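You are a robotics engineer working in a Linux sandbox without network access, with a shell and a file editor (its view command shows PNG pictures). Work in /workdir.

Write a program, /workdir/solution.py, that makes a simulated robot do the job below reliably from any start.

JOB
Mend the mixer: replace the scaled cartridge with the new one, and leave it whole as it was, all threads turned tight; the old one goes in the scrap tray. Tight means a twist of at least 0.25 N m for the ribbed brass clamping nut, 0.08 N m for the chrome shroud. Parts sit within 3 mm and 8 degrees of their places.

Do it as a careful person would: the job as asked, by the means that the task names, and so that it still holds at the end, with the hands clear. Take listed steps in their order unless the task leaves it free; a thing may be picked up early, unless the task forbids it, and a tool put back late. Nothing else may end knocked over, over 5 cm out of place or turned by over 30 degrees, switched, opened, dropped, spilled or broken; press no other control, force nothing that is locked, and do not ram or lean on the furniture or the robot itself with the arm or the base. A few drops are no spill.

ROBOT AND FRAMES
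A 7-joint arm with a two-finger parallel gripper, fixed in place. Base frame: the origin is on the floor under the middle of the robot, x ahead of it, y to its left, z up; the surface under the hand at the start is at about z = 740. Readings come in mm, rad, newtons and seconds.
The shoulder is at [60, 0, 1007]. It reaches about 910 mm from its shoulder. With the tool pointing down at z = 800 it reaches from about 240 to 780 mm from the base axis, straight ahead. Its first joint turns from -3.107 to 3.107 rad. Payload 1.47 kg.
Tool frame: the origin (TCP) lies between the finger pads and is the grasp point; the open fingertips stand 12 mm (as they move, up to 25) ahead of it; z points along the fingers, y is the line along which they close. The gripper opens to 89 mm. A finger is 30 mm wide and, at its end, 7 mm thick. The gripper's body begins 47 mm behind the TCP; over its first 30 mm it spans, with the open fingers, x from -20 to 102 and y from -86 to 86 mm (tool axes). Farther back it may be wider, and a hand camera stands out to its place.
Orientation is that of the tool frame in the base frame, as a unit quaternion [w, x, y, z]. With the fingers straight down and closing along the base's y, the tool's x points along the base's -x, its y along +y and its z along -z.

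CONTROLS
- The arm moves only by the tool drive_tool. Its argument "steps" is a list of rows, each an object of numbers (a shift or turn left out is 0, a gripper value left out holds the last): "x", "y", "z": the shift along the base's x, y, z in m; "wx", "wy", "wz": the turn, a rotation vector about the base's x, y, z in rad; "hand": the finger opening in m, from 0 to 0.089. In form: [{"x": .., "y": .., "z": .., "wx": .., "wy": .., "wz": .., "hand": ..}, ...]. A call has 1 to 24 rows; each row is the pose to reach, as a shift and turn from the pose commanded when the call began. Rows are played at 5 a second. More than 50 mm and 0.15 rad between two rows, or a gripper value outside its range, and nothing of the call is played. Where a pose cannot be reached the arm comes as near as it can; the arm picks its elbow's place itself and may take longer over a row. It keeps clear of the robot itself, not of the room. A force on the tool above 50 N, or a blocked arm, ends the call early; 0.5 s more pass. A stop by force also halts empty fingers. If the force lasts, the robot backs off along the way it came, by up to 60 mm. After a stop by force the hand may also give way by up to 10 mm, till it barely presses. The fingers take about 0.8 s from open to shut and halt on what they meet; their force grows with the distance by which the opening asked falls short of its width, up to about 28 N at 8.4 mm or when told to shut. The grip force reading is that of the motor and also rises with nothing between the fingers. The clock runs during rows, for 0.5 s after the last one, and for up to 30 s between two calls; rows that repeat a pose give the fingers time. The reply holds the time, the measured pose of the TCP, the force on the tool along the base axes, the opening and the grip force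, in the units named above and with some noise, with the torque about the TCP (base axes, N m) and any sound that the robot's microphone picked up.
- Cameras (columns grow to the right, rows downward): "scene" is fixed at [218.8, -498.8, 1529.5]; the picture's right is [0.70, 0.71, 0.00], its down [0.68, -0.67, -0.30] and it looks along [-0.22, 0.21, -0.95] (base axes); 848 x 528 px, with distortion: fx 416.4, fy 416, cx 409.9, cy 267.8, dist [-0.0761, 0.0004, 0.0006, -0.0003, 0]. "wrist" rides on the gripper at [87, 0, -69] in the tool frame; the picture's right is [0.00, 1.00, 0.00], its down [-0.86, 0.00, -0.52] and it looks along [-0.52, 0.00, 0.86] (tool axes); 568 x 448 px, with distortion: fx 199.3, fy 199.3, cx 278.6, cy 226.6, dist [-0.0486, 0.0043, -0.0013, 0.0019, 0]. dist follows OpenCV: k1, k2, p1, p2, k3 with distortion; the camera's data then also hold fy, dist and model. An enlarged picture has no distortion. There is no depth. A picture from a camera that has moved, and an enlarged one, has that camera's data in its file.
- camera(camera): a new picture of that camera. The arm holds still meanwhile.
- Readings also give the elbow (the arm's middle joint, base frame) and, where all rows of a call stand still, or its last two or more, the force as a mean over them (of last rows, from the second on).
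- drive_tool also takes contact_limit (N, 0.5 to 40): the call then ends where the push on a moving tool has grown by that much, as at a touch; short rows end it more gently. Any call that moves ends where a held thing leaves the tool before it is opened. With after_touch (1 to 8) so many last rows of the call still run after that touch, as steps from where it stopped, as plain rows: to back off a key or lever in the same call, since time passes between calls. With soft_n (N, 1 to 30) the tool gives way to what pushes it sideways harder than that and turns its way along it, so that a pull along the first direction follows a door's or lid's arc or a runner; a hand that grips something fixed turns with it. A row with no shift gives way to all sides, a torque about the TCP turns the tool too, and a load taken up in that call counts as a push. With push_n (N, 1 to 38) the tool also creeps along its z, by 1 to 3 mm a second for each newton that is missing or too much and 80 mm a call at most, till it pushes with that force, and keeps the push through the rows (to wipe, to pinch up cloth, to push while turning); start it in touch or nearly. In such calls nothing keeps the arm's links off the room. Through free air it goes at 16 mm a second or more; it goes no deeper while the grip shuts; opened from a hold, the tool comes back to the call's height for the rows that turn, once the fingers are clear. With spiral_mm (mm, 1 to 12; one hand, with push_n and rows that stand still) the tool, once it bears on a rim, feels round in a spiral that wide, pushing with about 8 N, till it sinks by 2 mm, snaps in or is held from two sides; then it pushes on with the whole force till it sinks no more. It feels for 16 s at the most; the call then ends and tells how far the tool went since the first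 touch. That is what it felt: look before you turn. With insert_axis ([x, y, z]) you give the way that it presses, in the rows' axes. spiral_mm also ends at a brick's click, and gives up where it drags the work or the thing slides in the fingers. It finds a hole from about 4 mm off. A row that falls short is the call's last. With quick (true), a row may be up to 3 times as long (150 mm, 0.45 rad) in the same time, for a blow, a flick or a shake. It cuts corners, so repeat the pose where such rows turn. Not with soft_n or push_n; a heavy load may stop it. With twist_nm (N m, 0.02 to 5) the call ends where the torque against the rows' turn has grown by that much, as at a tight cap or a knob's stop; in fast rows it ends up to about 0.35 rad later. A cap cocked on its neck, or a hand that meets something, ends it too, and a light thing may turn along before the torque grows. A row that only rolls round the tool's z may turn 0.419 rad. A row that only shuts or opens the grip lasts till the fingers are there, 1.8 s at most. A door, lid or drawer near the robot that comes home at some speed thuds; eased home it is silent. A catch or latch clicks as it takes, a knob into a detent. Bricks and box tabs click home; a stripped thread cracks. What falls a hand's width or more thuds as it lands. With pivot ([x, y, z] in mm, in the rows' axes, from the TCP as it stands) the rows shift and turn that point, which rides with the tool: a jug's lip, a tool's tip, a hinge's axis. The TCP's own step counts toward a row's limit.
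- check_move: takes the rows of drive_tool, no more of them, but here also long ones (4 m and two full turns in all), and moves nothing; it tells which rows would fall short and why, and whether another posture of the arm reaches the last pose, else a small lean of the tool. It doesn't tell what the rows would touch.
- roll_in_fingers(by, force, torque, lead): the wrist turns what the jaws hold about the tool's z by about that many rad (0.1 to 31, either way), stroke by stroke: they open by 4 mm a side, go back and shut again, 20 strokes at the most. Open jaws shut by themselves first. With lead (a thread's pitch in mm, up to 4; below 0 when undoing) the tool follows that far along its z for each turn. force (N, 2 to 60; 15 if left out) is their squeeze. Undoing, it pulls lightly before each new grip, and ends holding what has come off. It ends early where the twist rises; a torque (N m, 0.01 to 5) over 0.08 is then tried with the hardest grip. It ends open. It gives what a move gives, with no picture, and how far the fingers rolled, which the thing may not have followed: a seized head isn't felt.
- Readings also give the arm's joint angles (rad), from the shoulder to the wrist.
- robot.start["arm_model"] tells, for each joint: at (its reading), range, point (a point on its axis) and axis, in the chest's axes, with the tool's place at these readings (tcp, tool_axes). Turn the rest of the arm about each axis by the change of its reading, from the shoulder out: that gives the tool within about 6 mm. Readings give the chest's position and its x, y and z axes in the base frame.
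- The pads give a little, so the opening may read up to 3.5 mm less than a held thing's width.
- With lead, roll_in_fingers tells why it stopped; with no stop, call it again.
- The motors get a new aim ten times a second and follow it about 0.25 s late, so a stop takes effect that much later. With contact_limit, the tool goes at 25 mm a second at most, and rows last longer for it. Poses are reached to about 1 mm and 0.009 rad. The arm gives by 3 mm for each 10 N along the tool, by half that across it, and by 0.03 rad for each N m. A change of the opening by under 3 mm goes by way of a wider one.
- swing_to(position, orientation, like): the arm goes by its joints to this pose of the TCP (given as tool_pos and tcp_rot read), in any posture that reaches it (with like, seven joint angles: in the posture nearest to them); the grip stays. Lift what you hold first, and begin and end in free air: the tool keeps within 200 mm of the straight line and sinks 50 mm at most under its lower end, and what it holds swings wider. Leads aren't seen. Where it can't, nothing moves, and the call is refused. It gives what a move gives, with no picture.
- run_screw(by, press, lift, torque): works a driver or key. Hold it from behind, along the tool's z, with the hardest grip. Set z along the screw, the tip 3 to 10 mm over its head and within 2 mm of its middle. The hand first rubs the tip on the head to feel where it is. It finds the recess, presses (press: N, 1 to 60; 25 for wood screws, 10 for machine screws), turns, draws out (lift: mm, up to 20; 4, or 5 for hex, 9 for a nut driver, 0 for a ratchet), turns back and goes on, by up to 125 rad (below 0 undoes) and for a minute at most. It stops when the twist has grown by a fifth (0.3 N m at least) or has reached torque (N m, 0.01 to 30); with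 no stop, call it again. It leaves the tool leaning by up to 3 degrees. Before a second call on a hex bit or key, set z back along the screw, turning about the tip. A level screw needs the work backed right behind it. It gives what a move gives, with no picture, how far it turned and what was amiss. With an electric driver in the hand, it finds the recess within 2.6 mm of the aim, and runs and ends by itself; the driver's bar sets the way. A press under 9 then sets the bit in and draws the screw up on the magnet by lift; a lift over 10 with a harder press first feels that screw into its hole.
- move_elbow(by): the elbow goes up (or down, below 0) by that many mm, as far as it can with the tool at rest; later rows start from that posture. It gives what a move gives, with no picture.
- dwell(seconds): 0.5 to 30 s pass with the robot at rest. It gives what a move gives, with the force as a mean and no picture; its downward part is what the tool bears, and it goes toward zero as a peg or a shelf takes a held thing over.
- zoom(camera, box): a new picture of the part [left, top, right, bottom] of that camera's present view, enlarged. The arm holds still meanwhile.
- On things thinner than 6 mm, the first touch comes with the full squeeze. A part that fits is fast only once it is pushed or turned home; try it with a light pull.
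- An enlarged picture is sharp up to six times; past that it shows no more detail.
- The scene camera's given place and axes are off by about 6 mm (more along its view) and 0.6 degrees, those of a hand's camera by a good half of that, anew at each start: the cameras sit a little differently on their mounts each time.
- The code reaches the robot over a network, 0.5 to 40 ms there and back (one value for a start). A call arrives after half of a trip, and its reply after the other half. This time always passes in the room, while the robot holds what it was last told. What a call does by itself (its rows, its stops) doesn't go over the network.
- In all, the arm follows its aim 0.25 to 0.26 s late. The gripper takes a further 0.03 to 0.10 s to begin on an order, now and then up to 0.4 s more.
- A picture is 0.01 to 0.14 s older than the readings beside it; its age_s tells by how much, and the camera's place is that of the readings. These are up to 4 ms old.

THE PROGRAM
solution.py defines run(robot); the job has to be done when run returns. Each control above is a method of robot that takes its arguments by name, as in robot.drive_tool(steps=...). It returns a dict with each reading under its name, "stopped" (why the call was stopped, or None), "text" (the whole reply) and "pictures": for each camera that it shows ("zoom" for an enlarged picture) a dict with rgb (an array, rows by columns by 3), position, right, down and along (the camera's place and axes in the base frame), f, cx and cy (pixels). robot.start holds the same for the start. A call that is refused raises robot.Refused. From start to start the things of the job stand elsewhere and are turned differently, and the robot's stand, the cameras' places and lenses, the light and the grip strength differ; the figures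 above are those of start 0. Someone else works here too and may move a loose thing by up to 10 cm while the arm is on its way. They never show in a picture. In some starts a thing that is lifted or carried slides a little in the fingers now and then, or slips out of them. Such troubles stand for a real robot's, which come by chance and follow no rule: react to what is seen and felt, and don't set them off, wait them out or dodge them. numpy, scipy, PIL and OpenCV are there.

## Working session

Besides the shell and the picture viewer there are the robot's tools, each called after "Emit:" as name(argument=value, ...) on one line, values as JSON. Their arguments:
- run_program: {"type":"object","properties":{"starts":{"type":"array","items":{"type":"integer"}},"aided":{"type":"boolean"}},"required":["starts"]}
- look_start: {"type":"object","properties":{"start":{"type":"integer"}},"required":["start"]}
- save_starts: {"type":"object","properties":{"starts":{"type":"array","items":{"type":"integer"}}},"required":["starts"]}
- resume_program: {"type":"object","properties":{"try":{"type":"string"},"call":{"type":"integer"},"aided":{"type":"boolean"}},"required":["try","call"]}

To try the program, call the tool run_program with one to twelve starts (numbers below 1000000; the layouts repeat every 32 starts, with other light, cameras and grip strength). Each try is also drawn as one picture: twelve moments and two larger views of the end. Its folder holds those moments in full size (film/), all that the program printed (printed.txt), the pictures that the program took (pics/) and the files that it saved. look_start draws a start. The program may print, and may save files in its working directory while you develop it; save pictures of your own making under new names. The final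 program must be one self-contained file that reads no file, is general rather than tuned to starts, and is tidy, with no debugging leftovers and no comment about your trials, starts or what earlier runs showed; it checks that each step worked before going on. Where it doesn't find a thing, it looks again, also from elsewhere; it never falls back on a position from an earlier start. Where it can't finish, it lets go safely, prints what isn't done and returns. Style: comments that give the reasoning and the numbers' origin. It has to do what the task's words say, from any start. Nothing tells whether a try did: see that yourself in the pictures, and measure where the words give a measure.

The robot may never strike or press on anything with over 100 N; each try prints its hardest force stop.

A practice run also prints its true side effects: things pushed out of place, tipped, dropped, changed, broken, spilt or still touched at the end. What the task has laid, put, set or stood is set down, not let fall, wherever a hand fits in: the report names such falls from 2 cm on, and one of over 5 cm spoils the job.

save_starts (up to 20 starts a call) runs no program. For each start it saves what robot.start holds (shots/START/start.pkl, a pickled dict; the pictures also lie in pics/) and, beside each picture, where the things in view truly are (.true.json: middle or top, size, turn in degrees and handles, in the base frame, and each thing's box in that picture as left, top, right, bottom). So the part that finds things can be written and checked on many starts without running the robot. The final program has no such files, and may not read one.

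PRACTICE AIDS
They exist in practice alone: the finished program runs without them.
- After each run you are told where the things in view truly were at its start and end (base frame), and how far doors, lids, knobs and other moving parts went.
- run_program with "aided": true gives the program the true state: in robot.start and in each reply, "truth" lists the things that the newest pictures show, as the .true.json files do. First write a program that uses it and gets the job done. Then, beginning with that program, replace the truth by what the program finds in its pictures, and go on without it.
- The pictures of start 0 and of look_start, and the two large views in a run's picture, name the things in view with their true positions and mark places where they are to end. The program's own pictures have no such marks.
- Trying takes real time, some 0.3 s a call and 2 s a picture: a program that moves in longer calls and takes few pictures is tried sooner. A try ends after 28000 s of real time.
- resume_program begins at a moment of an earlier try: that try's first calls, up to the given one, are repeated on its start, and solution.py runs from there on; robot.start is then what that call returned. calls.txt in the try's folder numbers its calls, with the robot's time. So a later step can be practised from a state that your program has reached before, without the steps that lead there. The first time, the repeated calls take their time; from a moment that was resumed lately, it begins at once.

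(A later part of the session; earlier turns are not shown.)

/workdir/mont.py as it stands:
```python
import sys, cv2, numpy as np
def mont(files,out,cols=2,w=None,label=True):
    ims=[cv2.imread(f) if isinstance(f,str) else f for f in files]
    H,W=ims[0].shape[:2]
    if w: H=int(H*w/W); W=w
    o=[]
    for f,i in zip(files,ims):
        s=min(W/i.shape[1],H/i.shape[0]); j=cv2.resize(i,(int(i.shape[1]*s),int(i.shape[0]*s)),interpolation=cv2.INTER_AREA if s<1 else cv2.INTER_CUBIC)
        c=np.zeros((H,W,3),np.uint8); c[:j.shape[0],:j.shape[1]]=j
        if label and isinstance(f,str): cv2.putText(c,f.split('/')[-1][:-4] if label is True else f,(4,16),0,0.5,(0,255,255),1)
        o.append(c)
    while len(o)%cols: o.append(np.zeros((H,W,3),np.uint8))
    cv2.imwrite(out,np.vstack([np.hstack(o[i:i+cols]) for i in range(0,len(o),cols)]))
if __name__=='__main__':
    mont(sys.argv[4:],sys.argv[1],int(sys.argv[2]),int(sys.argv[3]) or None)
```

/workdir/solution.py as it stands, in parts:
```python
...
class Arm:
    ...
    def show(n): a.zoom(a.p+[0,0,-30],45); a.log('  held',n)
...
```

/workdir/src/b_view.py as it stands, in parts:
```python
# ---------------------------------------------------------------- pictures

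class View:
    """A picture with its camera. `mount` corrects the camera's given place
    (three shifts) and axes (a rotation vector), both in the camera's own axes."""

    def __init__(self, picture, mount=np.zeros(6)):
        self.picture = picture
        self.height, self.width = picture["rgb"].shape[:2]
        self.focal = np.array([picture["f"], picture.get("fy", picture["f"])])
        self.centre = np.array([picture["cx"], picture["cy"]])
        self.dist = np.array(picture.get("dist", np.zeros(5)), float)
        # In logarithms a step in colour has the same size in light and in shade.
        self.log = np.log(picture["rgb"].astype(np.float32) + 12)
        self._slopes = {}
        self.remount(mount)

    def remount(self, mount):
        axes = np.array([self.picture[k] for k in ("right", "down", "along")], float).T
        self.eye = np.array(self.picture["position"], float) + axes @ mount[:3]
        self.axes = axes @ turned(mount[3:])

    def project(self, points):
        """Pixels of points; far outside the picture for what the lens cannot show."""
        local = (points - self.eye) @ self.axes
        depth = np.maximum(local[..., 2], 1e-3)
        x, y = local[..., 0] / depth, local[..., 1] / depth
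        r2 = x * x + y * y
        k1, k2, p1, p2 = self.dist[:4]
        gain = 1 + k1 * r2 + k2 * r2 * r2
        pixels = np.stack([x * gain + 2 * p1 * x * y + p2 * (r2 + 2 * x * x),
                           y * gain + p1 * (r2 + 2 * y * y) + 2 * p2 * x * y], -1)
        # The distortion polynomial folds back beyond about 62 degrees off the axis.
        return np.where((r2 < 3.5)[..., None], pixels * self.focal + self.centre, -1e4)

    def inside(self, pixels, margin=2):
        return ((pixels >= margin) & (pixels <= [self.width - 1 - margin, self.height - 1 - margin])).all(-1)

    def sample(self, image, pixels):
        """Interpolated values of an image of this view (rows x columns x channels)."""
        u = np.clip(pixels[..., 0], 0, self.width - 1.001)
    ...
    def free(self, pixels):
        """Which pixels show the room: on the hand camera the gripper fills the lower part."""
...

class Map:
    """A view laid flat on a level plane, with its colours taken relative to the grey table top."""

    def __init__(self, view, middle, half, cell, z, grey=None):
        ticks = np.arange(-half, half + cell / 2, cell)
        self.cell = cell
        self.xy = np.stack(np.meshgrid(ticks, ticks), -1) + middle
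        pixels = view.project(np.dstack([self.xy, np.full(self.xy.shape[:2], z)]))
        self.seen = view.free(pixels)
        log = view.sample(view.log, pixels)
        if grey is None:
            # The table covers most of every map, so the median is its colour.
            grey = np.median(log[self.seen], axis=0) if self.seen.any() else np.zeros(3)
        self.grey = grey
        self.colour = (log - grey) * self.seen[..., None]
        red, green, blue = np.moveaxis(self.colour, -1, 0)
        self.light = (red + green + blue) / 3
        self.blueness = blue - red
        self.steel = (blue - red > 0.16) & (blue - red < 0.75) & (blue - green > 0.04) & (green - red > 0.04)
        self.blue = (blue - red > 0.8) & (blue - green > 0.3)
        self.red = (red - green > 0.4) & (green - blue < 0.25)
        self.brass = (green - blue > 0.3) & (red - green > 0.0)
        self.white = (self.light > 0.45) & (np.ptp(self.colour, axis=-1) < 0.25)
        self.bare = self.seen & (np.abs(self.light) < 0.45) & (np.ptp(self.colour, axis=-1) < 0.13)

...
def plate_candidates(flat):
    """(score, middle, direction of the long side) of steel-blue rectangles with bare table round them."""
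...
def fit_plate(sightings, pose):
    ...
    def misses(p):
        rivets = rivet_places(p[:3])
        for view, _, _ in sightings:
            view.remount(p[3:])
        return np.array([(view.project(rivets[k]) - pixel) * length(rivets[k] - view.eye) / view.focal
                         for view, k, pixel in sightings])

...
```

```bash
cd /workdir
cat > src/a_base.py <<'E'
import math

import cv2
import numpy as np
from scipy import ndimage, optimize
from scipy.spatial.transform import Rotation

# Lengths are in mm, angles in rad, places in the base frame.
SHOULDER = np.array([60.0, 0.0])
TABLE = 740.0
UP = np.array([0.0, 0.0, 1.0])
STILL = np.zeros(3)


class Trouble(Exception):
    """A step did not work out."""


def wrap(angle, period=2 * math.pi):
    return (angle + period / 2) % period - period / 2


def unit(angle):
    return np.array([math.cos(angle), math.sin(angle)])


def bearing(vector):
    return math.atan2(vector[1], vector[0])


def at(xy, z):
    return np.array([xy[0], xy[1], z], float)


def length(vector):
    return float(np.linalg.norm(vector))


def turned(rotvec):
    return Rotation.from_rotvec(rotvec).as_matrix()


def rotvec_of(matrix):
    return Rotation.from_matrix(matrix).as_rotvec()


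class Pose:
    """A frame: its origin and, as columns, its axes."""

    def __init__(self, origin, axes=np.eye(3)):
        self.origin, self.axes = np.array(origin, float), axes

    @classmethod
    def upright(cls, xy, z, yaw=0.0):
        return cls(at(xy, z), turned(UP * yaw))

    def __matmul__(self, other):
        return Pose(self.place(other.origin), self.axes @ other.axes)

    def inverse(self):
        return Pose(-self.origin @ self.axes, self.axes.T)

    def place(self, points):
        return points @ self.axes.T + self.origin

    def local(self, points):
        return (points - self.origin) @ self.axes

    def moved(self, shift, turn=STILL):
        """Shifted, and turned about its own origin, along the outer axes."""
        return Pose(self.origin + shift, turned(turn) @ self.axes)

    def lifted(self, by):
        return self.moved(UP * by)

    @property
    def xy(self):
        return self.origin[:2]

    @property
    def z(self):
        return self.origin[2]

    @property
    def yaw(self):
        return bearing(self.axes[:, 0])

    @property
    def tilt(self):
        return math.acos(min(1.0, abs(self.axes[2, 2])))


E
cat > src/c_arm.py <<'E'
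# ---------------------------------------------------------------- the arm

def hand_at(xy, z, heading, lean=0.0):
    """The tool with its fingers down and its camera side towards `heading`, then tipped
    so that the fingers point away from the shoulder by `lean`."""
    down = Pose(at(xy, z), turned(UP * heading) @ np.diag([1.0, -1.0, -1.0]))
    return down.moved(STILL, lean * at(unit(bearing(xy - SHOULDER) - math.pi / 2), 0))


def lean_for(xy, z):
    """The least lean that brings a place within reach. By the arm's model the wrist lies 247 behind
    the TCP and 76 nearer the shoulder, and the stretched arm holds it 644 from the shoulder."""
    for lean in np.radians(np.arange(50)):
        out = length(xy - SHOULDER) - 247 * math.sin(lean) - 76 * math.cos(lean)
        up = z + 247 * math.cos(lean) - 76 * math.sin(lean) - 1007
        if math.hypot(out, up) < 637:
            return lean
    raise Trouble("the place is out of reach")


class Arm:
    """The robot's calls in mm and poses, with the newest readings."""

    def __init__(self, robot):
        self.robot = robot
        self.mount = np.zeros(6)
        self.read(robot.start)
        self.lens = robot.start["pictures"]["wrist"]
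        self.eye = self.tool.inverse() @ Camera.frame_of(self.lens)

    def read(self, reply):
        w, x, y, z = reply["tcp_rot"]
        self.tool = Pose(reply["tool_pos"], Rotation.from_quat([x, y, z, w]).as_matrix())
        self.force = np.array(reply.get("mean force", reply["ft_force"]), float)
        self.twist = reply["ft_torque"][2]
        self.opening = reply["opening"]
        self.roll = reply["joint angles"][6]
        self.stopped = reply["stopped"] or ""

    def play(self, rows, opening=None, **options):
        """Rows of (shift, turn), both counted from where the call begins."""
        steps = [dict(zip(("x", "y", "z", "wx", "wy", "wz"), map(float, (*(shift / 1000), *turn))))
                 for shift, turn in rows]
        if opening is not None:
            for step in steps:
                step["hand"] = float(np.clip(opening, 0, 89)) / 1000
        try:
            self.read(self.robot.drive_tool(steps=steps, **options))
        except self.robot.Refused as refusal:
            raise Trouble(f"a move was refused: {refusal}")
        if "held thing" in self.stopped:
            raise Trouble("the part slipped out of the fingers")

    def rest(self, rows=3, opening=None, **options):
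        """Rows that stand still: they give the fingers time and the force as a mean."""
        self.play([(STILL, STILL)] * rows, opening, **options)

    def shift(self, by, step=40, hold=0, **options):
        count = max(1, math.ceil(length(by) / step))
        self.play([(by * min(k / count, 1), STILL) for k in range(1, count + hold + 1)], **options)

    def feel(self, by, newtons, step=2):
        """Goes slowly; true if it touched something on the way."""
        calls = math.ceil(length(by) / (24 * step))
        for _ in range(calls):
            self.shift(by / calls, step, contact_limit=newtons)
            if self.stopped:
                return True
        return False

    def move(self, goal, opening=None, step=45):
        """To a pose, on an arc round the shoulder so that the way never comes too near the robot."""
        start = self.tool
        radii = length(start.xy - SHOULDER), length(goal.xy - SHOULDER)
        first = bearing(start.xy - SHOULDER)
        swing = wrap(bearing(goal.xy - SHOULDER) - first)
        turn = wrap(goal.yaw - start.yaw)
        # The last joint ends at half a turn to either side: go the long way round if need be.
        if abs(self.roll + swing - turn) > math.pi and abs(turn) > 0.3:
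            turn -= math.copysign(2 * math.pi, turn)
        tip = rotvec_of(turned(-UP * turn) @ goal.axes @ start.axes.T)
        if abs(turn) + length(tip) < 0.005:
            # Any turn lands anew with an error of this size, a mere shift does better.
            turn, tip = 0.0, STILL

        def pose(t):
            xy = SHOULDER + np.interp(t, [0, 1], radii) * unit(first + t * swing)
            return Pose(at(xy, start.z + t * (goal.z - start.z)), turned(UP * turn * t) @ turned(tip * t) @ start.axes)

        way = math.hypot(length(goal.origin - start.origin), 0.5 * swing * max(radii) * min(1, abs(swing)))
        # Eased at both ends, the middle rows are a quarter longer than the mean; a row may turn 0.15.
        count = max(1, math.ceil(1.25 * max(way / step, (abs(turn) + length(tip)) / 0.14)))
        times = np.arange(count + 1) / count
        path = [pose(t) for t in times - np.sin(2 * math.pi * times) / (8 * math.pi)]
        for k in range(0, count, 24):
            base = path[k]
            self.play([(p.origin - base.origin, rotvec_of(p.axes @ base.axes.T)) for p in path[k + 1:k + 25]], opening)
            if self.stopped:
                raise Trouble(f"the arm was stopped: {self.stopped}")

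    def settle(self, goal, opening=None):
        """To a pose within 0.3 mm and 0.006 rad, as far as a few corrections get it."""
        self.move(goal, opening)
        for _ in range(3):
            if length(rotvec_of(goal.axes @ self.tool.axes.T)) < 0.006:
                break
            self.move(goal)
        for _ in range(4):
            if length(goal.origin - self.tool.origin) < 0.3:
                break
            self.shift(goal.origin - self.tool.origin)
        if length(goal.origin - self.tool.origin) > 3:
            raise Trouble("the arm does not reach the place")

    def view(self, picture):
        return View(picture, self.mount, self.tool, self.opening)

    def look(self):
        return self.view(self.robot.camera(camera="wrist")["pictures"]["wrist"])

    def zoom(self, points):
        """An enlarged picture that holds the points; six times is the most that is sharp."""
        camera = Camera(self.lens, self.tool @ self.eye)
        camera.remount(self.mount)
        size = np.array([camera.width, camera.height])
        pixels = camera.project(points)
        pixels = np.clip(pixels[pixels[:, 0] > -1e3], 0, size)
        if not len(pixels):
            return self.look()
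        half = size / 2 * np.clip(np.max(np.ptp(pixels, axis=0) / size), 1 / 6, 0.99)
        middle = np.clip((pixels.min(0) + pixels.max(0)) / 2, half, size - half)
        box = [int(v) for v in (*(middle - half), *(middle + half))]
        return self.view(self.robot.zoom(camera="wrist", box=box)["pictures"]["zoom"])


E
python3 - <<'E'
s=open('/workdir/src/b_view.py').read()
i=s.index('class Map:')
head='''# ---------------------------------------------------------------- pictures

def tips_ahead(opening):
    """How far the fingertips stand ahead of the TCP (measured by touching the table)."""
    return float(np.interp(opening, [0, 10, 25, 35, 45, 55, 70, 89], [24.4, 25.3, 25.1, 24.8, 23.6, 22.1, 19, 12.6]))


class Camera:
    """The lens of a picture at a given frame (x right, y down, z along the view)."""

    def __init__(self, picture, frame):
        self.height, self.width = picture["rgb"].shape[:2]
        self.focal = np.array([picture["f"], picture.get("fy", picture["f"])])
        self.centre = np.array([picture["cx"], picture["cy"]])
        self.dist = np.array(picture.get("dist", np.zeros(5)), float)
        self.given = self.frame = frame

    @staticmethod
    def frame_of(picture):
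        return Pose(picture["position"], np.array([picture[k] for k in ("right", "down", "along")], float).T)

    def remount(self, mount):
        """Corrects the given frame by three shifts and a rotation vector, in its own axes."""
        self.frame = self.given @ Pose(mount[:3], turned(mount[3:]))

    def project(self, points):
        """Pixels of points; far outside the picture for what the lens cannot show."""
        local = self.frame.local(points)
        depth = np.maximum(local[..., 2], 1e-3)
        x, y = local[..., 0] / depth, local[..., 1] / depth
        r2 = x * x + y * y
        k1, k2, p1, p2 = self.dist[:4]
        gain = 1 + k1 * r2 + k2 * r2 * r2
        pixels = np.stack([x * gain + 2 * p1 * x * y + p2 * (r2 + 2 * x * x),
                           y * gain + p1 * (r2 + 2 * y * y) + 2 * p2 * x * y], -1)
        # The distortion polynomial is no use beyond about 62 degrees off the axis.
        return np.where((r2 < 3.5)[..., None], pixels * self.focal + self.centre, -1e4)

    def pixel_size(self, points):
        return self.frame.local(points)[..., 2] / self.focal[0]


class View(Camera):
    """A picture; for the hand camera with the tool's pose and opening when it was taken."""

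    def __init__(self, picture, mount=np.zeros(6), tool=None, opening=0.0):
        super().__init__(picture, self.frame_of(picture))
        self.remount(mount)
        self.tool, self.opening = tool, opening
        # In logarithms a step in colour has the same size in light and in shade.
        self.log = np.log(picture["rgb"].astype(np.float32) + 12)
        self._slopes = {}

    def sample(self, image, pixels):
        """Interpolated values of an image of this view (rows x columns x channels)."""
        u = np.clip(pixels[..., 0], 0, self.width - 1.001)
        v = np.clip(pixels[..., 1], 0, self.height - 1.001)
        i, j = v.astype(int), u.astype(int)
        a, b = (v - i).astype(np.float32)[..., None], (u - j).astype(np.float32)[..., None]
        return ((image[i, j] * (1 - b) + image[i, j + 1] * b) * (1 - a)
                + (image[i + 1, j] * (1 - b) + image[i + 1, j + 1] * b) * a)

    def slopes(self, blur):
        """Colour gradients along columns and rows, scaled so that an edge reads as its step."""
        if blur not in self._slopes:
            soft = cv2.GaussianBlur(self.log, (0, 0), blur)
            gain = math.sqrt(2 * math.pi * (blur ** 2 + 1))
            self._slopes[blur] = gain * np.concatenate([np.gradient(soft, axis=1), np.gradient(soft, axis=0)], -1)
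        return self._slopes[blur]

    def shows(self, points):
        """Which points are in the picture and not behind the gripper."""
        pixels = self.project(points)
        seen = ((pixels >= 2) & (pixels <= [self.width - 3, self.height - 3])).all(-1)
        if self.tool is None:
            return seen
        eye = self.tool.local(self.frame.origin)
        rays = self.tool.local(points) - eye
        # The fingers fill the slab 16 to each side of the closing line and widen towards the body.
        for x in (16, 0, -16):
            share = (x - eye[0]) / np.minimum(rays[..., 0], -1e-6)
            beside = np.abs(eye[1] + share * rays[..., 1]) - self.opening / 2
            behind = tips_ahead(self.opening) + 1.5 - (eye[2] + share * rays[..., 2])
            finger = (behind > 0) & (beside > -1.5) & (beside < 14 + behind)
            seen &= ~((share < 1) & (finger | (behind > 52 - x)))
        return seen


'''
rest=s[i:]
rest=rest.replace('''        pixels = view.project(np.dstack([self.xy, np.full(self.xy.shape[:2], z)]))
        self.seen = view.free(pixels)
        log = view.sample(view.log, pixels)
''','''        points = np.dstack([self.xy, np.full(self.xy.shape[:2], z)])
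        self.seen = view.shows(points)
        log = view.sample(view.log, view.project(points))
''').replace("* length(rivets[k] - view.eye) / view.focal","* view.pixel_size(rivets[k])")
open('/workdir/src/b_view.py','w').write(head+rest.rstrip()+'\n\n\n')
E
mkdir -p dev; cat > dev/rec.py <<'E'
import json as _json
np.set_printoptions(precision=1,suppress=True,linewidth=160)
class Spy:
    """dev only: keeps truth, and logs which picture was taken with which tool pose"""
    def __init__(s,r):
        s.r=r; s.Refused=r.Refused; s.start=r.start; s.truth={}; s.fresh=set(); s.n=0; s.last=r.start; s.tag=''; s.note(r.start,'start')
    def note(s,o,name):
        if 'tool_pos' in o: s.last=o
        if 'truth' in o:
            s.truth.update({t['name']:t for t in o['truth']}); s.fresh={t['name'] for t in o['truth']}
        if o.get('pictures'):
            with open('meta.jsonl','a') as f: f.write(_json.dumps(dict(n=s.n,call=name,tag=s.tag,pos=list(map(float,s.last['tool_pos'])),rot=list(map(float,s.last['tcp_rot'])),op=s.last['opening'],truth=o.get('truth')),default=lambda a:np.asarray(a).tolist())+'\n')
    def __getattr__(s,name):
        def call(**kw):
            o=getattr(s.r,name)(**kw); s.n+=1; s.note(o,name); return o
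        return call
E
cat > dev/e_survey.py <<'E'
def run(robot):
    robot=Spy(robot); arm=Arm(robot)
    view=arm.view(robot.start['pictures']['wrist'])
    grey=Map(view,arm.tool.xy*1.25,220,6,744).grey
    sc,M,L=plate_candidates(Map(view,SHOULDER+[200,0],900,5,744,grey))[0]
    arm.move(Pose(at(arm.tool.xy,1040),arm.tool.axes))
    out=bearing(M-SHOULDER)
    xy=SHOULDER+unit(out)*(length(M-SHOULDER)-70)
    arm.move(hand_at(xy,1040,out)); v=arm.look()
    sc,M,L=plate_candidates(Map(v,M,200,2.5,744))[0]
    for k,d in enumerate((-3,-1,1,3)):
        h=out+d*math.pi/4
        z=965 if k%2 else 940
        arm.move(hand_at(M,z,h,lean_for(M,z))); arm.look()
        P=Pose.upright(M,745,L).place(np.array([[i*85,j*55,0] for i in (1,-1) for j in (1,-1)]+[[0,0,175.]]))
        arm.zoom(P)
    print(robot.n,robot.last['clock'])
E
cat > build.sh <<'E'
#!/bin/bash
# build.sh [dev files]: src/*.py (+ dev extras) -> solution.py
cd /workdir; cat src/*.py "$@" > solution.py; python3 -m py_compile solution.py
E
chmod +x build.sh; ./build.sh dev/rec.py dev/e_survey.py; tail -50 src/b_view.py | head -5
```

```text
                  key=lambda found: -found[0])


def rivet_places(pose):
    """The rivets of a plate at pose (x, y, direction)."""
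```

Emit:
run_program(starts=[0,5,26], aided=true)

```text
start 0: the program ran to its end; ended at 23 s after 15 calls; force stops 0; side effects: none; picture: runs/013_start0/film.png
truly, at the start (base frame, mm): new cartridge middle [70.0, -549.0, 776.0], turned 177.0 degrees; chrome mixer lever middle [279.0, -515.0, 891.0], turned -180.0 degrees; chrome shroud middle [250.0, -515.0, 847.0], turned 180.0 degrees; scrap top [40.0, -417.0, 744.0], turned 69.0 degrees; scrap tray middle [40.0, -417.0, 757.0], turned 69.0 degrees
truly, at the end (base frame, mm): new cartridge middle [70.0, -549.0, 776.0], turned 177.0 degrees; chrome mixer lever middle [279.0, -515.0, 891.0], turned -180.0 degrees; chrome shroud middle [250.0, -515.0, 847.0], turned 180.0 degrees; scrap top [40.0, -417.0, 744.0], turned 69.0 degrees; scrap tray middle [40.0, -417.0, 757.0], turned 69.0 degrees
15 22.4

start 5: the program ran to its end; ended at 23 s after 15 calls; force stops 0; side effects: none; picture: runs/013_start5/film.png
truly, at the start (base frame, mm): new cartridge middle [452.0, 411.0, 776.0], turned 107.0 degrees; chrome mixer lever middle [565.0, 479.0, 891.0], turned -90.0 degrees; chrome shroud middle [565.0, 450.0, 847.0], turned -90.0 degrees; scrap top [603.0, 209.0, 744.0], turned -127.0 degrees
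truly, at the end (base frame, mm): new cartridge middle [452.0, 411.0, 776.0], turned 107.0 degrees; chrome mixer lever middle [565.0, 479.0, 891.0], turned -90.0 degrees; chrome shroud middle [565.0, 450.0, 847.0], turned -90.0 degrees; scrap top [603.0, 209.0, 744.0], turned -127.0 degrees; scrap tray middle [603.0, 209.0, 757.0], turned -127.0 degrees; leaflet middle [839.0, 677.0, 873.0], turned -76.0 degrees
15 23.1

start 26: the program ran to its end; ended at 23 s after 15 calls; force stops 0; side effects: none; picture: runs/013_start26/film.png
truly, at the start (base frame, mm): new cartridge middle [719.0, 416.0, 776.0], turned 101.0 degrees; chrome mixer lever middle [565.0, 429.0, 891.0], turned -90.0 degrees; chrome shroud middle [565.0, 400.0, 847.0], turned -90.0 degrees; scrap top [510.0, 184.0, 744.0], turned 72.0 degrees
truly, at the end (base frame, mm): new cartridge middle [719.0, 416.0, 776.0], turned 101.0 degrees; chrome mixer lever middle [565.0, 429.0, 891.0], turned -90.0 degrees; chrome shroud middle [565.0, 400.0, 847.0], turned -90.0 degrees; scrap top [510.0, 184.0, 744.0], turned 72.0 degrees; scrap tray middle [510.0, 184.0, 757.0], turned 72.0 degrees; leaflet middle [849.0, 700.0, 873.0], turned -105.0 degrees
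15 22.8
```

```bash
cd /workdir && ls runs/013_start5 runs/013_start5/pics | tr '\n' ' '; python3 mont.py v/a.png 5 380 $(ls runs/013_start5/pics/*.png | tail -n 10) $(ls runs/013_start26/pics/*.png | tail -n 10)
```

```text
runs/013_start5: calls.txt film film.png meta.jsonl pics printed.txt solution.py  runs/013_start5/pics: 000_scene.json 000_scene.png 000_wrist.json 000_wrist.png 004_wrist.json 004_wrist.png 007_wrist.json 007_wrist.png 008_zoom.json 008_zoom.png 010_wrist.json 010_wrist.png 011_zoom.json 011_zoom.png 014_wrist.json 014_wrist.png 015_zoom.json 015_zoom.png 017_wrist.json 017_wrist.png 018_zoom.json 018_zoom.png 
```

View /workdir/v/a.png

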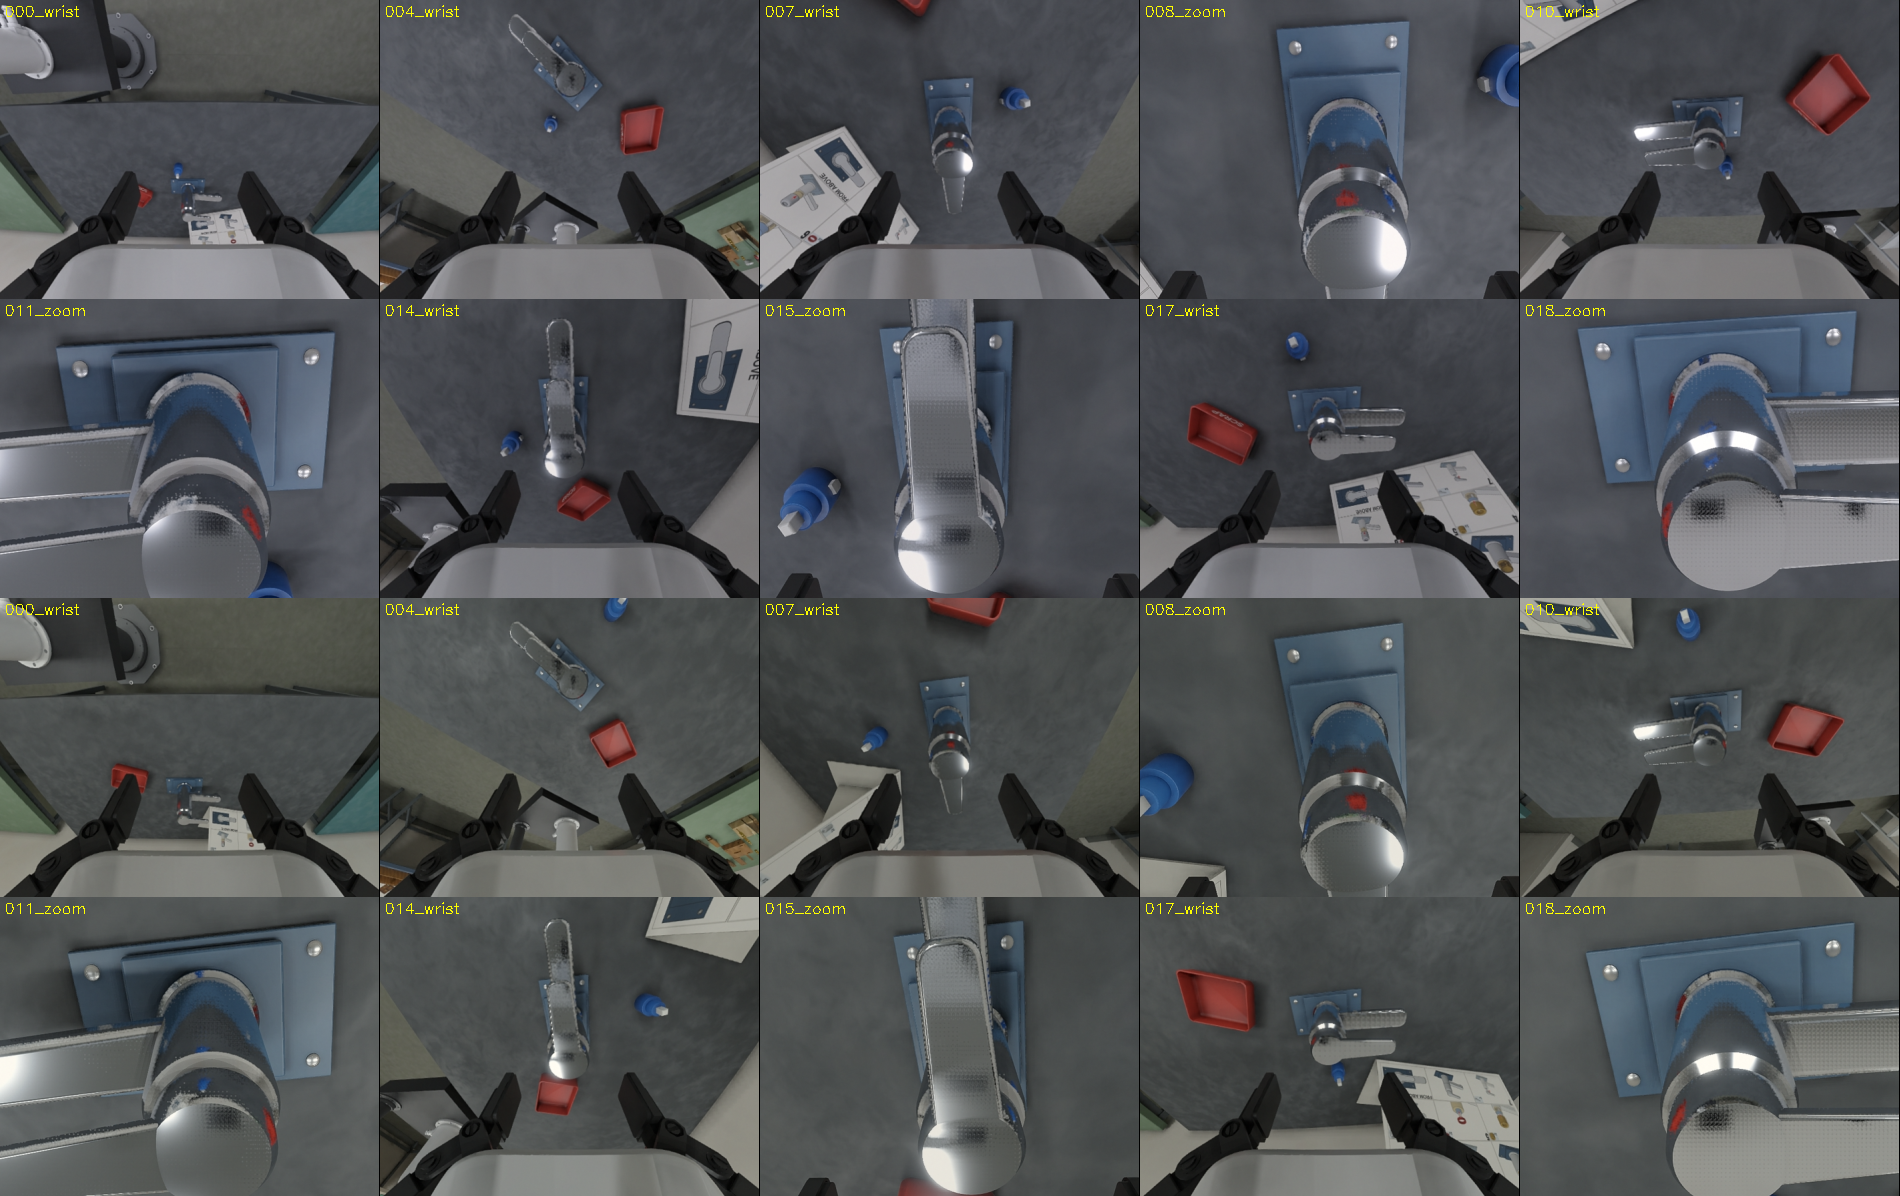

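```bash
cd /workdir && python3 - <<'E'
s=open('dev/e_survey.py').read()
s=s.replace("    for k,d in enum","    arm.zoom(Pose.upright(M,745,L).place(np.array([[i*85,j*55,0] for i in (1,-1) for j in (1,-1)])))\n    for k,d in enum").replace("    print(robot.n,robot.last['clock'])\n","")
open('dev/e_survey.py','w').write(s)
E
./build.sh dev/rec.py dev/e_survey.py; cat runs/013_start5/calls.txt | cut -c1-100
```

```text
1 2.1 s drive_tool
2 7.0 s drive_tool
3 7.0 s camera
4 12.2 s drive_tool
5 12.2 s camera
6 12.3 s zoom
7 15.8 s drive_tool
8 15.9 s camera
9 15.9 s zoom
10 19.5 s drive_tool
11 19.5 s camera
12 19.5 s zoom
13 23.1 s drive_tool
14 23.1 s camera
15 23.2 s zoom
```

Emit:
run_program(starts=[0,1,2,3,4,5,6,7,8,9,10,11], aided=true)

```text
start 0: the program ran to its end; ended at 23 s after 16 calls; force stops 0; side effects: none; picture: runs/014_start0/film.png
truly, at the start (base frame, mm): new cartridge middle [70.0, -549.0, 776.0], turned 177.0 degrees; chrome mixer lever middle [279.0, -515.0, 891.0], turned -180.0 degrees; chrome shroud middle [250.0, -515.0, 847.0], turned 180.0 degrees; scrap top [40.0, -417.0, 744.0], turned 69.0 degrees; scrap tray middle [40.0, -417.0, 757.0], turned 69.0 degrees
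truly, at the end (base frame, mm): new cartridge middle [70.0, -549.0, 776.0], turned 177.0 degrees; chrome mixer lever middle [279.0, -515.0, 891.0], turned -180.0 degrees; chrome shroud middle [250.0, -515.0, 847.0], turned 180.0 degrees; scrap top [40.0, -417.0, 744.0], turned 69.0 degrees; scrap tray middle [40.0, -417.0, 757.0], turned 69.0 degrees

start 1: the program ran to its end; ended at 23 s after 16 calls; force stops 0; side effects: none; picture: runs/014_start1/film.png
truly, at the start (base frame, mm): new cartridge middle [561.0, 423.0, 776.0], turned -116.0 degrees; chrome mixer lever middle [450.0, 491.0, 891.0], turned -45.0 degrees; chrome shroud middle [470.0, 470.0, 847.0], turned -45.0 degrees; scrap top [668.0, 313.0, 744.0], turned -58.0 degrees
truly, at the end (base frame, mm): new cartridge middle [561.0, 423.0, 776.0], turned -116.0 degrees; chrome mixer lever middle [450.0, 491.0, 891.0], turned -45.0 degrees; chrome shroud middle [470.0, 470.0, 847.0], turned -45.0 degrees; scrap top [668.0, 313.0, 744.0], turned -58.0 degrees; scrap tray middle [668.0, 313.0, 757.0], turned -58.0 degrees; leaflet middle [401.0, 882.0, 873.0], turned -48.0 degrees

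start 2: the program ran to its end; ended at 22 s after 16 calls; force stops 0; side effects: none; picture: runs/014_start2/film.png
truly, at the start (base frame, mm): new cartridge middle [274.0, -606.0, 776.0], turned -1.0 degrees; chrome mixer lever middle [379.0, -515.0, 891.0], turned -180.0 degrees; chrome shroud middle [350.0, -515.0, 847.0], turned 180.0 degrees; scrap top [57.0, -535.0, 744.0], turned 175.0 degrees; scrap tray middle [57.0, -535.0, 757.0], turned 175.0 degrees
truly, at the end (base frame, mm): new cartridge middle [274.0, -606.0, 776.0], turned -1.0 degrees; chrome mixer lever middle [379.0, -515.0, 891.0], turned -180.0 degrees; chrome shroud middle [350.0, -515.0, 847.0], turned 180.0 degrees; scrap top [57.0, -535.0, 744.0], turned 175.0 degrees; scrap tray middle [57.0, -535.0, 757.0], turned 175.0 degrees; leaflet middle [622.0, -788.0, 873.0], turned -164.0 degrees

start 3: the program ran to its end; ended at 26 s after 17 calls; force stops 0; side effects: none; picture: runs/014_start3/film.png
truly, at the start (base frame, mm): new cartridge middle [415.0, 219.0, 776.0], turned 45.0 degrees; chrome mixer lever middle [565.0, 429.0, 891.0], turned -90.0 degrees; chrome shroud middle [565.0, 400.0, 847.0], turned -90.0 degrees; scrap top [622.0, 220.0, 744.0], turned -77.0 degrees
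truly, at the end (base frame, mm): new cartridge middle [415.0, 219.0, 776.0], turned 45.0 degrees; chrome mixer lever middle [565.0, 429.0, 891.0], turned -90.0 degrees; chrome shroud middle [565.0, 400.0, 847.0], turned -90.0 degrees; scrap top [622.0, 220.0, 744.0], turned -77.0 degrees; scrap tray middle [622.0, 220.0, 757.0], turned -77.0 degrees; leaflet middle [897.0, 610.0, 873.0], turned -94.0 degrees

start 4: the program ran to its end; ended at 23 s after 16 calls; force stops 0; side effects: none; picture: runs/014_start4/film.png
truly, at the start (base frame, mm): new cartridge middle [377.0, -585.0, 776.0], turned -146.0 degrees; chrome mixer lever middle [350.0, -520.0, 891.0], turned -135.0 degrees; chrome shroud middle [329.0, -541.0, 847.0], turned -135.0 degrees; scrap top [99.0, -659.0, 744.0], turned -126.0 degrees
truly, at the end (base frame, mm): new cartridge middle [377.0, -585.0, 776.0], turned -146.0 degrees; chrome mixer lever middle [350.0, -520.0, 891.0], turned -135.0 degrees; chrome shroud middle [329.0, -541.0, 847.0], turned -135.0 degrees; scrap top [99.0, -659.0, 744.0], turned -126.0 degrees; scrap tray middle [99.0, -659.0, 757.0], turned -126.0 degrees; leaflet middle [648.0, -472.0, 873.0], turned -138.0 degrees

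start 5: the program ran to its end; ended at 23 s after 16 calls; force stops 0; side effects: none; picture: runs/014_start5/film.png
truly, at the start (base frame, mm): new cartridge middle [452.0, 411.0, 776.0], turned 107.0 degrees; chrome mixer lever middle [565.0, 479.0, 891.0], turned -90.0 degrees; chrome shroud middle [565.0, 450.0, 847.0], turned -90.0 degrees; scrap top [603.0, 209.0, 744.0], turned -127.0 degrees
truly, at the end (base frame, mm): new cartridge middle [452.0, 411.0, 776.0], turned 107.0 degrees; chrome mixer lever middle [565.0, 479.0, 891.0], turned -90.0 degrees; chrome shroud middle [565.0, 450.0, 847.0], turned -90.0 degrees; scrap top [603.0, 209.0, 744.0], turned -127.0 degrees; scrap tray middle [603.0, 209.0, 757.0], turned -127.0 degrees; leaflet middle [839.0, 677.0, 873.0], turned -76.0 degrees

start 6: the program ran to its end; ended at 23 s after 16 calls; force stops 0; side effects: none; picture: runs/014_start6/film.png
truly, at the start (base frame, mm): new cartridge middle [503.0, 351.0, 776.0], turned -87.0 degrees; chrome mixer lever middle [615.0, 380.0, 891.0], turned -90.0 degrees; chrome shroud middle [615.0, 350.0, 847.0], turned -90.0 degrees; scrap top [536.0, 145.0, 744.0], turned -123.0 degrees
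truly, at the end (base frame, mm): new cartridge middle [503.0, 351.0, 776.0], turned -87.0 degrees; chrome mixer lever middle [615.0, 380.0, 891.0], turned -90.0 degrees; chrome shroud middle [615.0, 350.0, 847.0], turned -90.0 degrees; scrap top [536.0, 145.0, 744.0], turned -123.0 degrees; scrap tray middle [536.0, 145.0, 757.0], turned -123.0 degrees; leaflet middle [784.0, 681.0, 873.0], turned -98.0 degrees

start 7: the program ran to its end; ended at 25 s after 17 calls; force stops 0; side effects: none; picture: runs/014_start7/film.png
truly, at the start (base frame, mm): new cartridge middle [725.0, 274.0, 776.0], turned 12.0 degrees; chrome mixer lever middle [615.0, 279.0, 891.0], turned -90.0 degrees; chrome shroud middle [615.0, 250.0, 847.0], turned -90.0 degrees; scrap top [578.0, 68.0, 744.0], turned 32.0 degrees
truly, at the end (base frame, mm): new cartridge middle [725.0, 274.0, 776.0], turned 12.0 degrees; chrome mixer lever middle [615.0, 279.0, 891.0], turned -90.0 degrees; chrome shroud middle [615.0, 250.0, 847.0], turned -90.0 degrees; scrap top [578.0, 68.0, 744.0], turned 32.0 degrees; scrap tray middle [578.0, 68.0, 757.0], turned 32.0 degrees

start 8: the program ran to its end; ended at 24 s after 16 calls; force stops 0; side effects: none; picture: runs/014_start8/film.png
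truly, at the start (base frame, mm): new cartridge middle [448.0, -436.0, 776.0], turned 141.0 degrees; chrome mixer lever middle [562.0, -308.0, 891.0], turned -135.0 degrees; chrome shroud middle [541.0, -329.0, 847.0], turned -135.0 degrees; scrap top [443.0, -613.0, 744.0], turned -138.0 degrees
truly, at the end (base frame, mm): new cartridge middle [448.0, -436.0, 776.0], turned 141.0 degrees; chrome mixer lever middle [562.0, -308.0, 891.0], turned -135.0 degrees; chrome shroud middle [541.0, -329.0, 847.0], turned -135.0 degrees; scrap top [443.0, -613.0, 744.0], turned -138.0 degrees; scrap tray middle [443.0, -613.0, 757.0], turned -138.0 degrees

start 9: the program ran to its end; ended at 27 s after 17 calls; force stops 0; side effects: none; picture: runs/014_start9/film.png
truly, at the start (base frame, mm): new cartridge middle [408.0, 191.0, 776.0], turned 164.0 degrees; chrome mixer lever middle [565.0, 379.0, 891.0], turned -90.0 degrees; chrome shroud middle [565.0, 350.0, 847.0], turned -90.0 degrees; scrap top [664.0, 61.0, 744.0], turned -118.0 degrees
truly, at the end (base frame, mm): new cartridge middle [408.0, 191.0, 776.0], turned 164.0 degrees; chrome mixer lever middle [565.0, 379.0, 891.0], turned -90.0 degrees; chrome shroud middle [565.0, 350.0, 847.0], turned -90.0 degrees; scrap top [664.0, 61.0, 744.0], turned -118.0 degrees; scrap tray middle [664.0, 61.0, 757.0], turned -118.0 degrees

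start 10: the program ran to its end; ended at 24 s after 17 calls; force stops 0; side effects: none; picture: runs/014_start10/film.png
truly, at the start (base frame, mm): new cartridge middle [521.0, 117.0, 776.0], turned -45.0 degrees; chrome mixer lever middle [615.0, 280.0, 891.0], turned -90.0 degrees; chrome shroud middle [615.0, 250.0, 847.0], turned -90.0 degrees; scrap top [761.0, 193.0, 744.0], turned 113.0 degrees
truly, at the end (base frame, mm): new cartridge middle [521.0, 117.0, 776.0], turned -45.0 degrees; chrome mixer lever middle [615.0, 280.0, 891.0], turned -90.0 degrees; chrome shroud middle [615.0, 250.0, 847.0], turned -90.0 degrees; scrap top [761.0, 193.0, 744.0], turned 113.0 degrees; scrap tray middle [761.0, 193.0, 757.0], turned 113.0 degrees; leaflet middle [873.0, 563.0, 873.0], turned -91.0 degrees

start 11: the program ran to its end; ended at 23 s after 16 calls; force stops 0; side effects: none; picture: runs/014_start11/film.png
truly, at the start (base frame, mm): new cartridge middle [450.0, 135.0, 776.0], turned 45.0 degrees; chrome mixer lever middle [565.0, 329.0, 891.0], turned -90.0 degrees; chrome shroud middle [565.0, 300.0, 847.0], turned -90.0 degrees; scrap top [620.0, 11.0, 744.0], turned -77.0 degrees; scrap tray middle [620.0, 11.0, 757.0], turned -77.0 degrees
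truly, at the end (base frame, mm): new cartridge middle [450.0, 135.0, 776.0], turned 45.0 degrees; chrome mixer lever middle [565.0, 329.0, 891.0], turned -90.0 degrees; chrome shroud middle [565.0, 300.0, 847.0], turned -90.0 degrees; scrap top [620.0, 11.0, 744.0], turned -77.0 degrees; scrap tray middle [620.0, 11.0, 757.0], turned -77.0 degrees; leaflet middle [779.0, 636.0, 873.0], turned -100.0 degrees
```

Emit:
run_program(starts=[13,15,18,19,20,22,23,24,25,26,28,31], aided=true)

```text
start 13: the program ran to its end; ended at 23 s after 16 calls; force stops 0; side effects: none; picture: runs/015_start13/film.png
truly, at the start (base frame, mm): new cartridge middle [113.0, -646.0, 776.0], turned 81.0 degrees; chrome mixer lever middle [279.0, -615.0, 891.0], turned -180.0 degrees; chrome shroud middle [250.0, -615.0, 847.0], turned 180.0 degrees; scrap top [-17.0, -651.0, 744.0], turned -173.0 degrees
truly, at the end (base frame, mm): new cartridge middle [113.0, -646.0, 776.0], turned 81.0 degrees; chrome mixer lever middle [279.0, -615.0, 891.0], turned -180.0 degrees; chrome shroud middle [250.0, -615.0, 847.0], turned 180.0 degrees; scrap top [-17.0, -651.0, 744.0], turned -173.0 degrees; scrap tray middle [-17.0, -651.0, 757.0], turned -173.0 degrees; leaflet middle [473.0, -931.0, 873.0], turned 169.0 degrees

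start 15: the program ran to its end; ended at 26 s after 17 calls; force stops 0; side effects: none; picture: runs/015_start15/film.png
truly, at the start (base frame, mm): new cartridge middle [618.0, -380.0, 776.0], turned 149.0 degrees; chrome mixer lever middle [668.0, -202.0, 891.0], turned -135.0 degrees; chrome shroud middle [647.0, -223.0, 847.0], turned -135.0 degrees; scrap top [457.0, -332.0, 744.0], turned -107.0 degrees; scrap tray middle [457.0, -332.0, 757.0], turned -107.0 degrees
truly, at the end (base frame, mm): new cartridge middle [618.0, -380.0, 776.0], turned 149.0 degrees; chrome mixer lever middle [668.0, -202.0, 891.0], turned -135.0 degrees; chrome shroud middle [647.0, -223.0, 847.0], turned -135.0 degrees; scrap top [457.0, -332.0, 744.0], turned -107.0 degrees; scrap tray middle [457.0, -332.0, 757.0], turned -107.0 degrees; leaflet middle [1039.0, -87.0, 873.0], turned -138.0 degrees

start 18: the program ran to its end; ended at 23 s after 16 calls; force stops 0; side effects: none; picture: runs/015_start18/film.png
truly, at the start (base frame, mm): new cartridge middle [158.0, -515.0, 776.0], turned -144.0 degrees; chrome mixer lever middle [329.0, -515.0, 891.0], turned -180.0 degrees; chrome shroud middle [300.0, -515.0, 847.0], turned 180.0 degrees; scrap top [96.0, -648.0, 744.0], turned -64.0 degrees; scrap tray middle [96.0, -648.0, 757.0], turned -64.0 degrees
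truly, at the end (base frame, mm): new cartridge middle [158.0, -515.0, 776.0], turned -144.0 degrees; chrome mixer lever middle [329.0, -515.0, 891.0], turned -180.0 degrees; chrome shroud middle [300.0, -515.0, 847.0], turned 180.0 degrees; scrap top [96.0, -648.0, 744.0], turned -64.0 degrees; scrap tray middle [96.0, -648.0, 757.0], turned -64.0 degrees

start 19: the program ran to its end; ended at 24 s after 16 calls; force stops 0; side effects: none; picture: runs/015_start19/film.png
truly, at the start (base frame, mm): new cartridge middle [542.0, 392.0, 776.0], turned -66.0 degrees; chrome mixer lever middle [615.0, 380.0, 891.0], turned -90.0 degrees; chrome shroud middle [615.0, 350.0, 847.0], turned -90.0 degrees; scrap top [685.0, 180.0, 744.0], turned -158.0 degrees; scrap tray middle [685.0, 180.0, 757.0], turned -158.0 degrees
truly, at the end (base frame, mm): new cartridge middle [542.0, 392.0, 776.0], turned -66.0 degrees; chrome mixer lever middle [615.0, 380.0, 891.0], turned -90.0 degrees; chrome shroud middle [615.0, 350.0, 847.0], turned -90.0 degrees; scrap top [685.0, 180.0, 744.0], turned -158.0 degrees; scrap tray middle [685.0, 180.0, 757.0], turned -158.0 degrees

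start 20: the program ran to its end; ended at 23 s after 16 calls; force stops 0; side effects: none; picture: runs/015_start20/film.png
truly, at the start (base frame, mm): new cartridge middle [266.0, -450.0, 776.0], turned 164.0 degrees; chrome mixer lever middle [379.0, -515.0, 891.0], turned -180.0 degrees; chrome shroud middle [350.0, -515.0, 847.0], turned 180.0 degrees; scrap top [165.0, -598.0, 744.0], turned 151.0 degrees; scrap tray middle [165.0, -598.0, 757.0], turned 151.0 degrees
truly, at the end (base frame, mm): new cartridge middle [266.0, -450.0, 776.0], turned 164.0 degrees; chrome mixer lever middle [379.0, -515.0, 891.0], turned -180.0 degrees; chrome shroud middle [350.0, -515.0, 847.0], turned 180.0 degrees; scrap top [165.0, -598.0, 744.0], turned 151.0 degrees; scrap tray middle [165.0, -598.0, 757.0], turned 151.0 degrees; leaflet middle [615.0, -725.0, 873.0], turned 166.0 degrees

start 22: the program ran to its end; ended at 23 s after 16 calls; force stops 0; side effects: none; picture: runs/015_start22/film.png
truly, at the start (base frame, mm): new cartridge middle [341.0, -407.0, 776.0], turned 158.0 degrees; chrome mixer lever middle [379.0, -515.0, 891.0], turned -180.0 degrees; chrome shroud middle [350.0, -515.0, 847.0], turned 180.0 degrees; scrap top [222.0, -396.0, 744.0], turned -120.0 degrees; scrap tray middle [222.0, -396.0, 757.0], turned -120.0 degrees
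truly, at the end (base frame, mm): new cartridge middle [341.0, -407.0, 776.0], turned 158.0 degrees; chrome mixer lever middle [379.0, -515.0, 891.0], turned -180.0 degrees; chrome shroud middle [350.0, -515.0, 847.0], turned 180.0 degrees; scrap top [222.0, -396.0, 744.0], turned -120.0 degrees; scrap tray middle [222.0, -396.0, 757.0], turned -120.0 degrees

start 23: the program ran to its end; ended at 25 s after 17 calls; force stops 0; side effects: none; picture: runs/015_start23/film.png
truly, at the start (base frame, mm): new cartridge middle [745.0, -278.0, 776.0], turned -93.0 degrees; chrome mixer lever middle [703.0, -167.0, 891.0], turned -135.0 degrees; chrome shroud middle [682.0, -188.0, 847.0], turned -135.0 degrees; scrap top [498.0, -255.0, 744.0], turned -162.0 degrees; scrap tray middle [498.0, -255.0, 757.0], turned -162.0 degrees
truly, at the end (base frame, mm): new cartridge middle [745.0, -278.0, 776.0], turned -93.0 degrees; chrome mixer lever middle [703.0, -167.0, 891.0], turned -135.0 degrees; chrome shroud middle [682.0, -188.0, 847.0], turned -135.0 degrees; scrap top [498.0, -255.0, 744.0], turned -162.0 degrees; scrap tray middle [498.0, -255.0, 757.0], turned -162.0 degrees; leaflet middle [1087.0, -54.0, 873.0], turned -152.0 degrees

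start 24: the program ran to its end; ended at 24 s after 16 calls; force stops 0; side effects: none; picture: runs/015_start24/film.png
truly, at the start (base frame, mm): new cartridge middle [427.0, 309.0, 776.0], turned -36.0 degrees; chrome mixer lever middle [615.0, 380.0, 891.0], turned -90.0 degrees; chrome shroud middle [615.0, 350.0, 847.0], turned -90.0 degrees; scrap top [607.0, 68.0, 744.0], turned -101.0 degrees
truly, at the end (base frame, mm): new cartridge middle [427.0, 309.0, 776.0], turned -36.0 degrees; chrome mixer lever middle [615.0, 380.0, 891.0], turned -90.0 degrees; chrome shroud middle [615.0, 350.0, 847.0], turned -90.0 degrees; scrap top [607.0, 68.0, 744.0], turned -101.0 degrees; leaflet middle [836.0, 558.0, 873.0], turned -105.0 degrees; scrap tray middle [607.0, 68.0, 757.0], turned -101.0 degrees

start 25: the program ran to its end; ended at 25 s after 17 calls; force stops 0; side effects: none; picture: runs/015_start25/film.png
truly, at the start (base frame, mm): new cartridge middle [676.0, 115.0, 776.0], turned -87.0 degrees; chrome mixer lever middle [665.0, 280.0, 891.0], turned -90.0 degrees; chrome shroud middle [665.0, 250.0, 847.0], turned -90.0 degrees; scrap top [644.0, -15.0, 744.0], turned 24.0 degrees
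truly, at the end (base frame, mm): new cartridge middle [676.0, 115.0, 776.0], turned -87.0 degrees; chrome mixer lever middle [665.0, 280.0, 891.0], turned -90.0 degrees; chrome shroud middle [665.0, 250.0, 847.0], turned -90.0 degrees; scrap top [644.0, -15.0, 744.0], turned 24.0 degrees; scrap tray middle [644.0, -15.0, 757.0], turned 24.0 degrees

start 26: the program ran to its end; ended at 23 s after 16 calls; force stops 0; side effects: none; picture: runs/015_start26/film.png
truly, at the start (base frame, mm): new cartridge middle [719.0, 416.0, 776.0], turned 101.0 degrees; chrome mixer lever middle [565.0, 429.0, 891.0], turned -90.0 degrees; chrome shroud middle [565.0, 400.0, 847.0], turned -90.0 degrees; scrap top [510.0, 184.0, 744.0], turned 72.0 degrees
truly, at the end (base frame, mm): new cartridge middle [719.0, 416.0, 776.0], turned 101.0 degrees; chrome mixer lever middle [565.0, 429.0, 891.0], turned -90.0 degrees; chrome shroud middle [565.0, 400.0, 847.0], turned -90.0 degrees; scrap top [510.0, 184.0, 744.0], turned 72.0 degrees; scrap tray middle [510.0, 184.0, 757.0], turned 72.0 degrees; leaflet middle [849.0, 700.0, 873.0], turned -105.0 degrees

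start 28: the program ran to its end; ended at 24 s after 16 calls; force stops 0; side effects: none; picture: runs/015_start28/film.png
truly, at the start (base frame, mm): new cartridge middle [374.0, -403.0, 776.0], turned 13.0 degrees; chrome mixer lever middle [479.0, -565.0, 891.0], turned -180.0 degrees; chrome shroud middle [450.0, -565.0, 847.0], turned 180.0 degrees; scrap top [251.0, -634.0, 744.0], turned 2.0 degrees
truly, at the end (base frame, mm): new cartridge middle [374.0, -403.0, 776.0], turned 13.0 degrees; chrome mixer lever middle [479.0, -565.0, 891.0], turned -180.0 degrees; chrome shroud middle [450.0, -565.0, 847.0], turned 180.0 degrees; scrap top [251.0, -634.0, 744.0], turned 2.0 degrees; scrap tray middle [251.0, -634.0, 757.0], turned 2.0 degrees

start 31: the program ran to its end; ended at 25 s after 16 calls; force stops 0; side effects: none; picture: runs/015_start31/film.png
truly, at the start (base frame, mm): new cartridge middle [555.0, 195.0, 776.0], turned -90.0 degrees; chrome mixer lever middle [565.0, 329.0, 891.0], turned -90.0 degrees; chrome shroud middle [565.0, 300.0, 847.0], turned -90.0 degrees; scrap top [661.0, 5.0, 744.0], turned -86.0 degrees
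truly, at the end (base frame, mm): new cartridge middle [555.0, 195.0, 776.0], turned -90.0 degrees; chrome mixer lever middle [565.0, 329.0, 891.0], turned -90.0 degrees; chrome shroud middle [565.0, 300.0, 847.0], turned -90.0 degrees; scrap top [661.0, 5.0, 744.0], turned -86.0 degrees; scrap tray middle [661.0, 5.0, 757.0], turned -86.0 degrees; leaflet middle [847.0, 541.0, 873.0], turned -99.0 degrees
```

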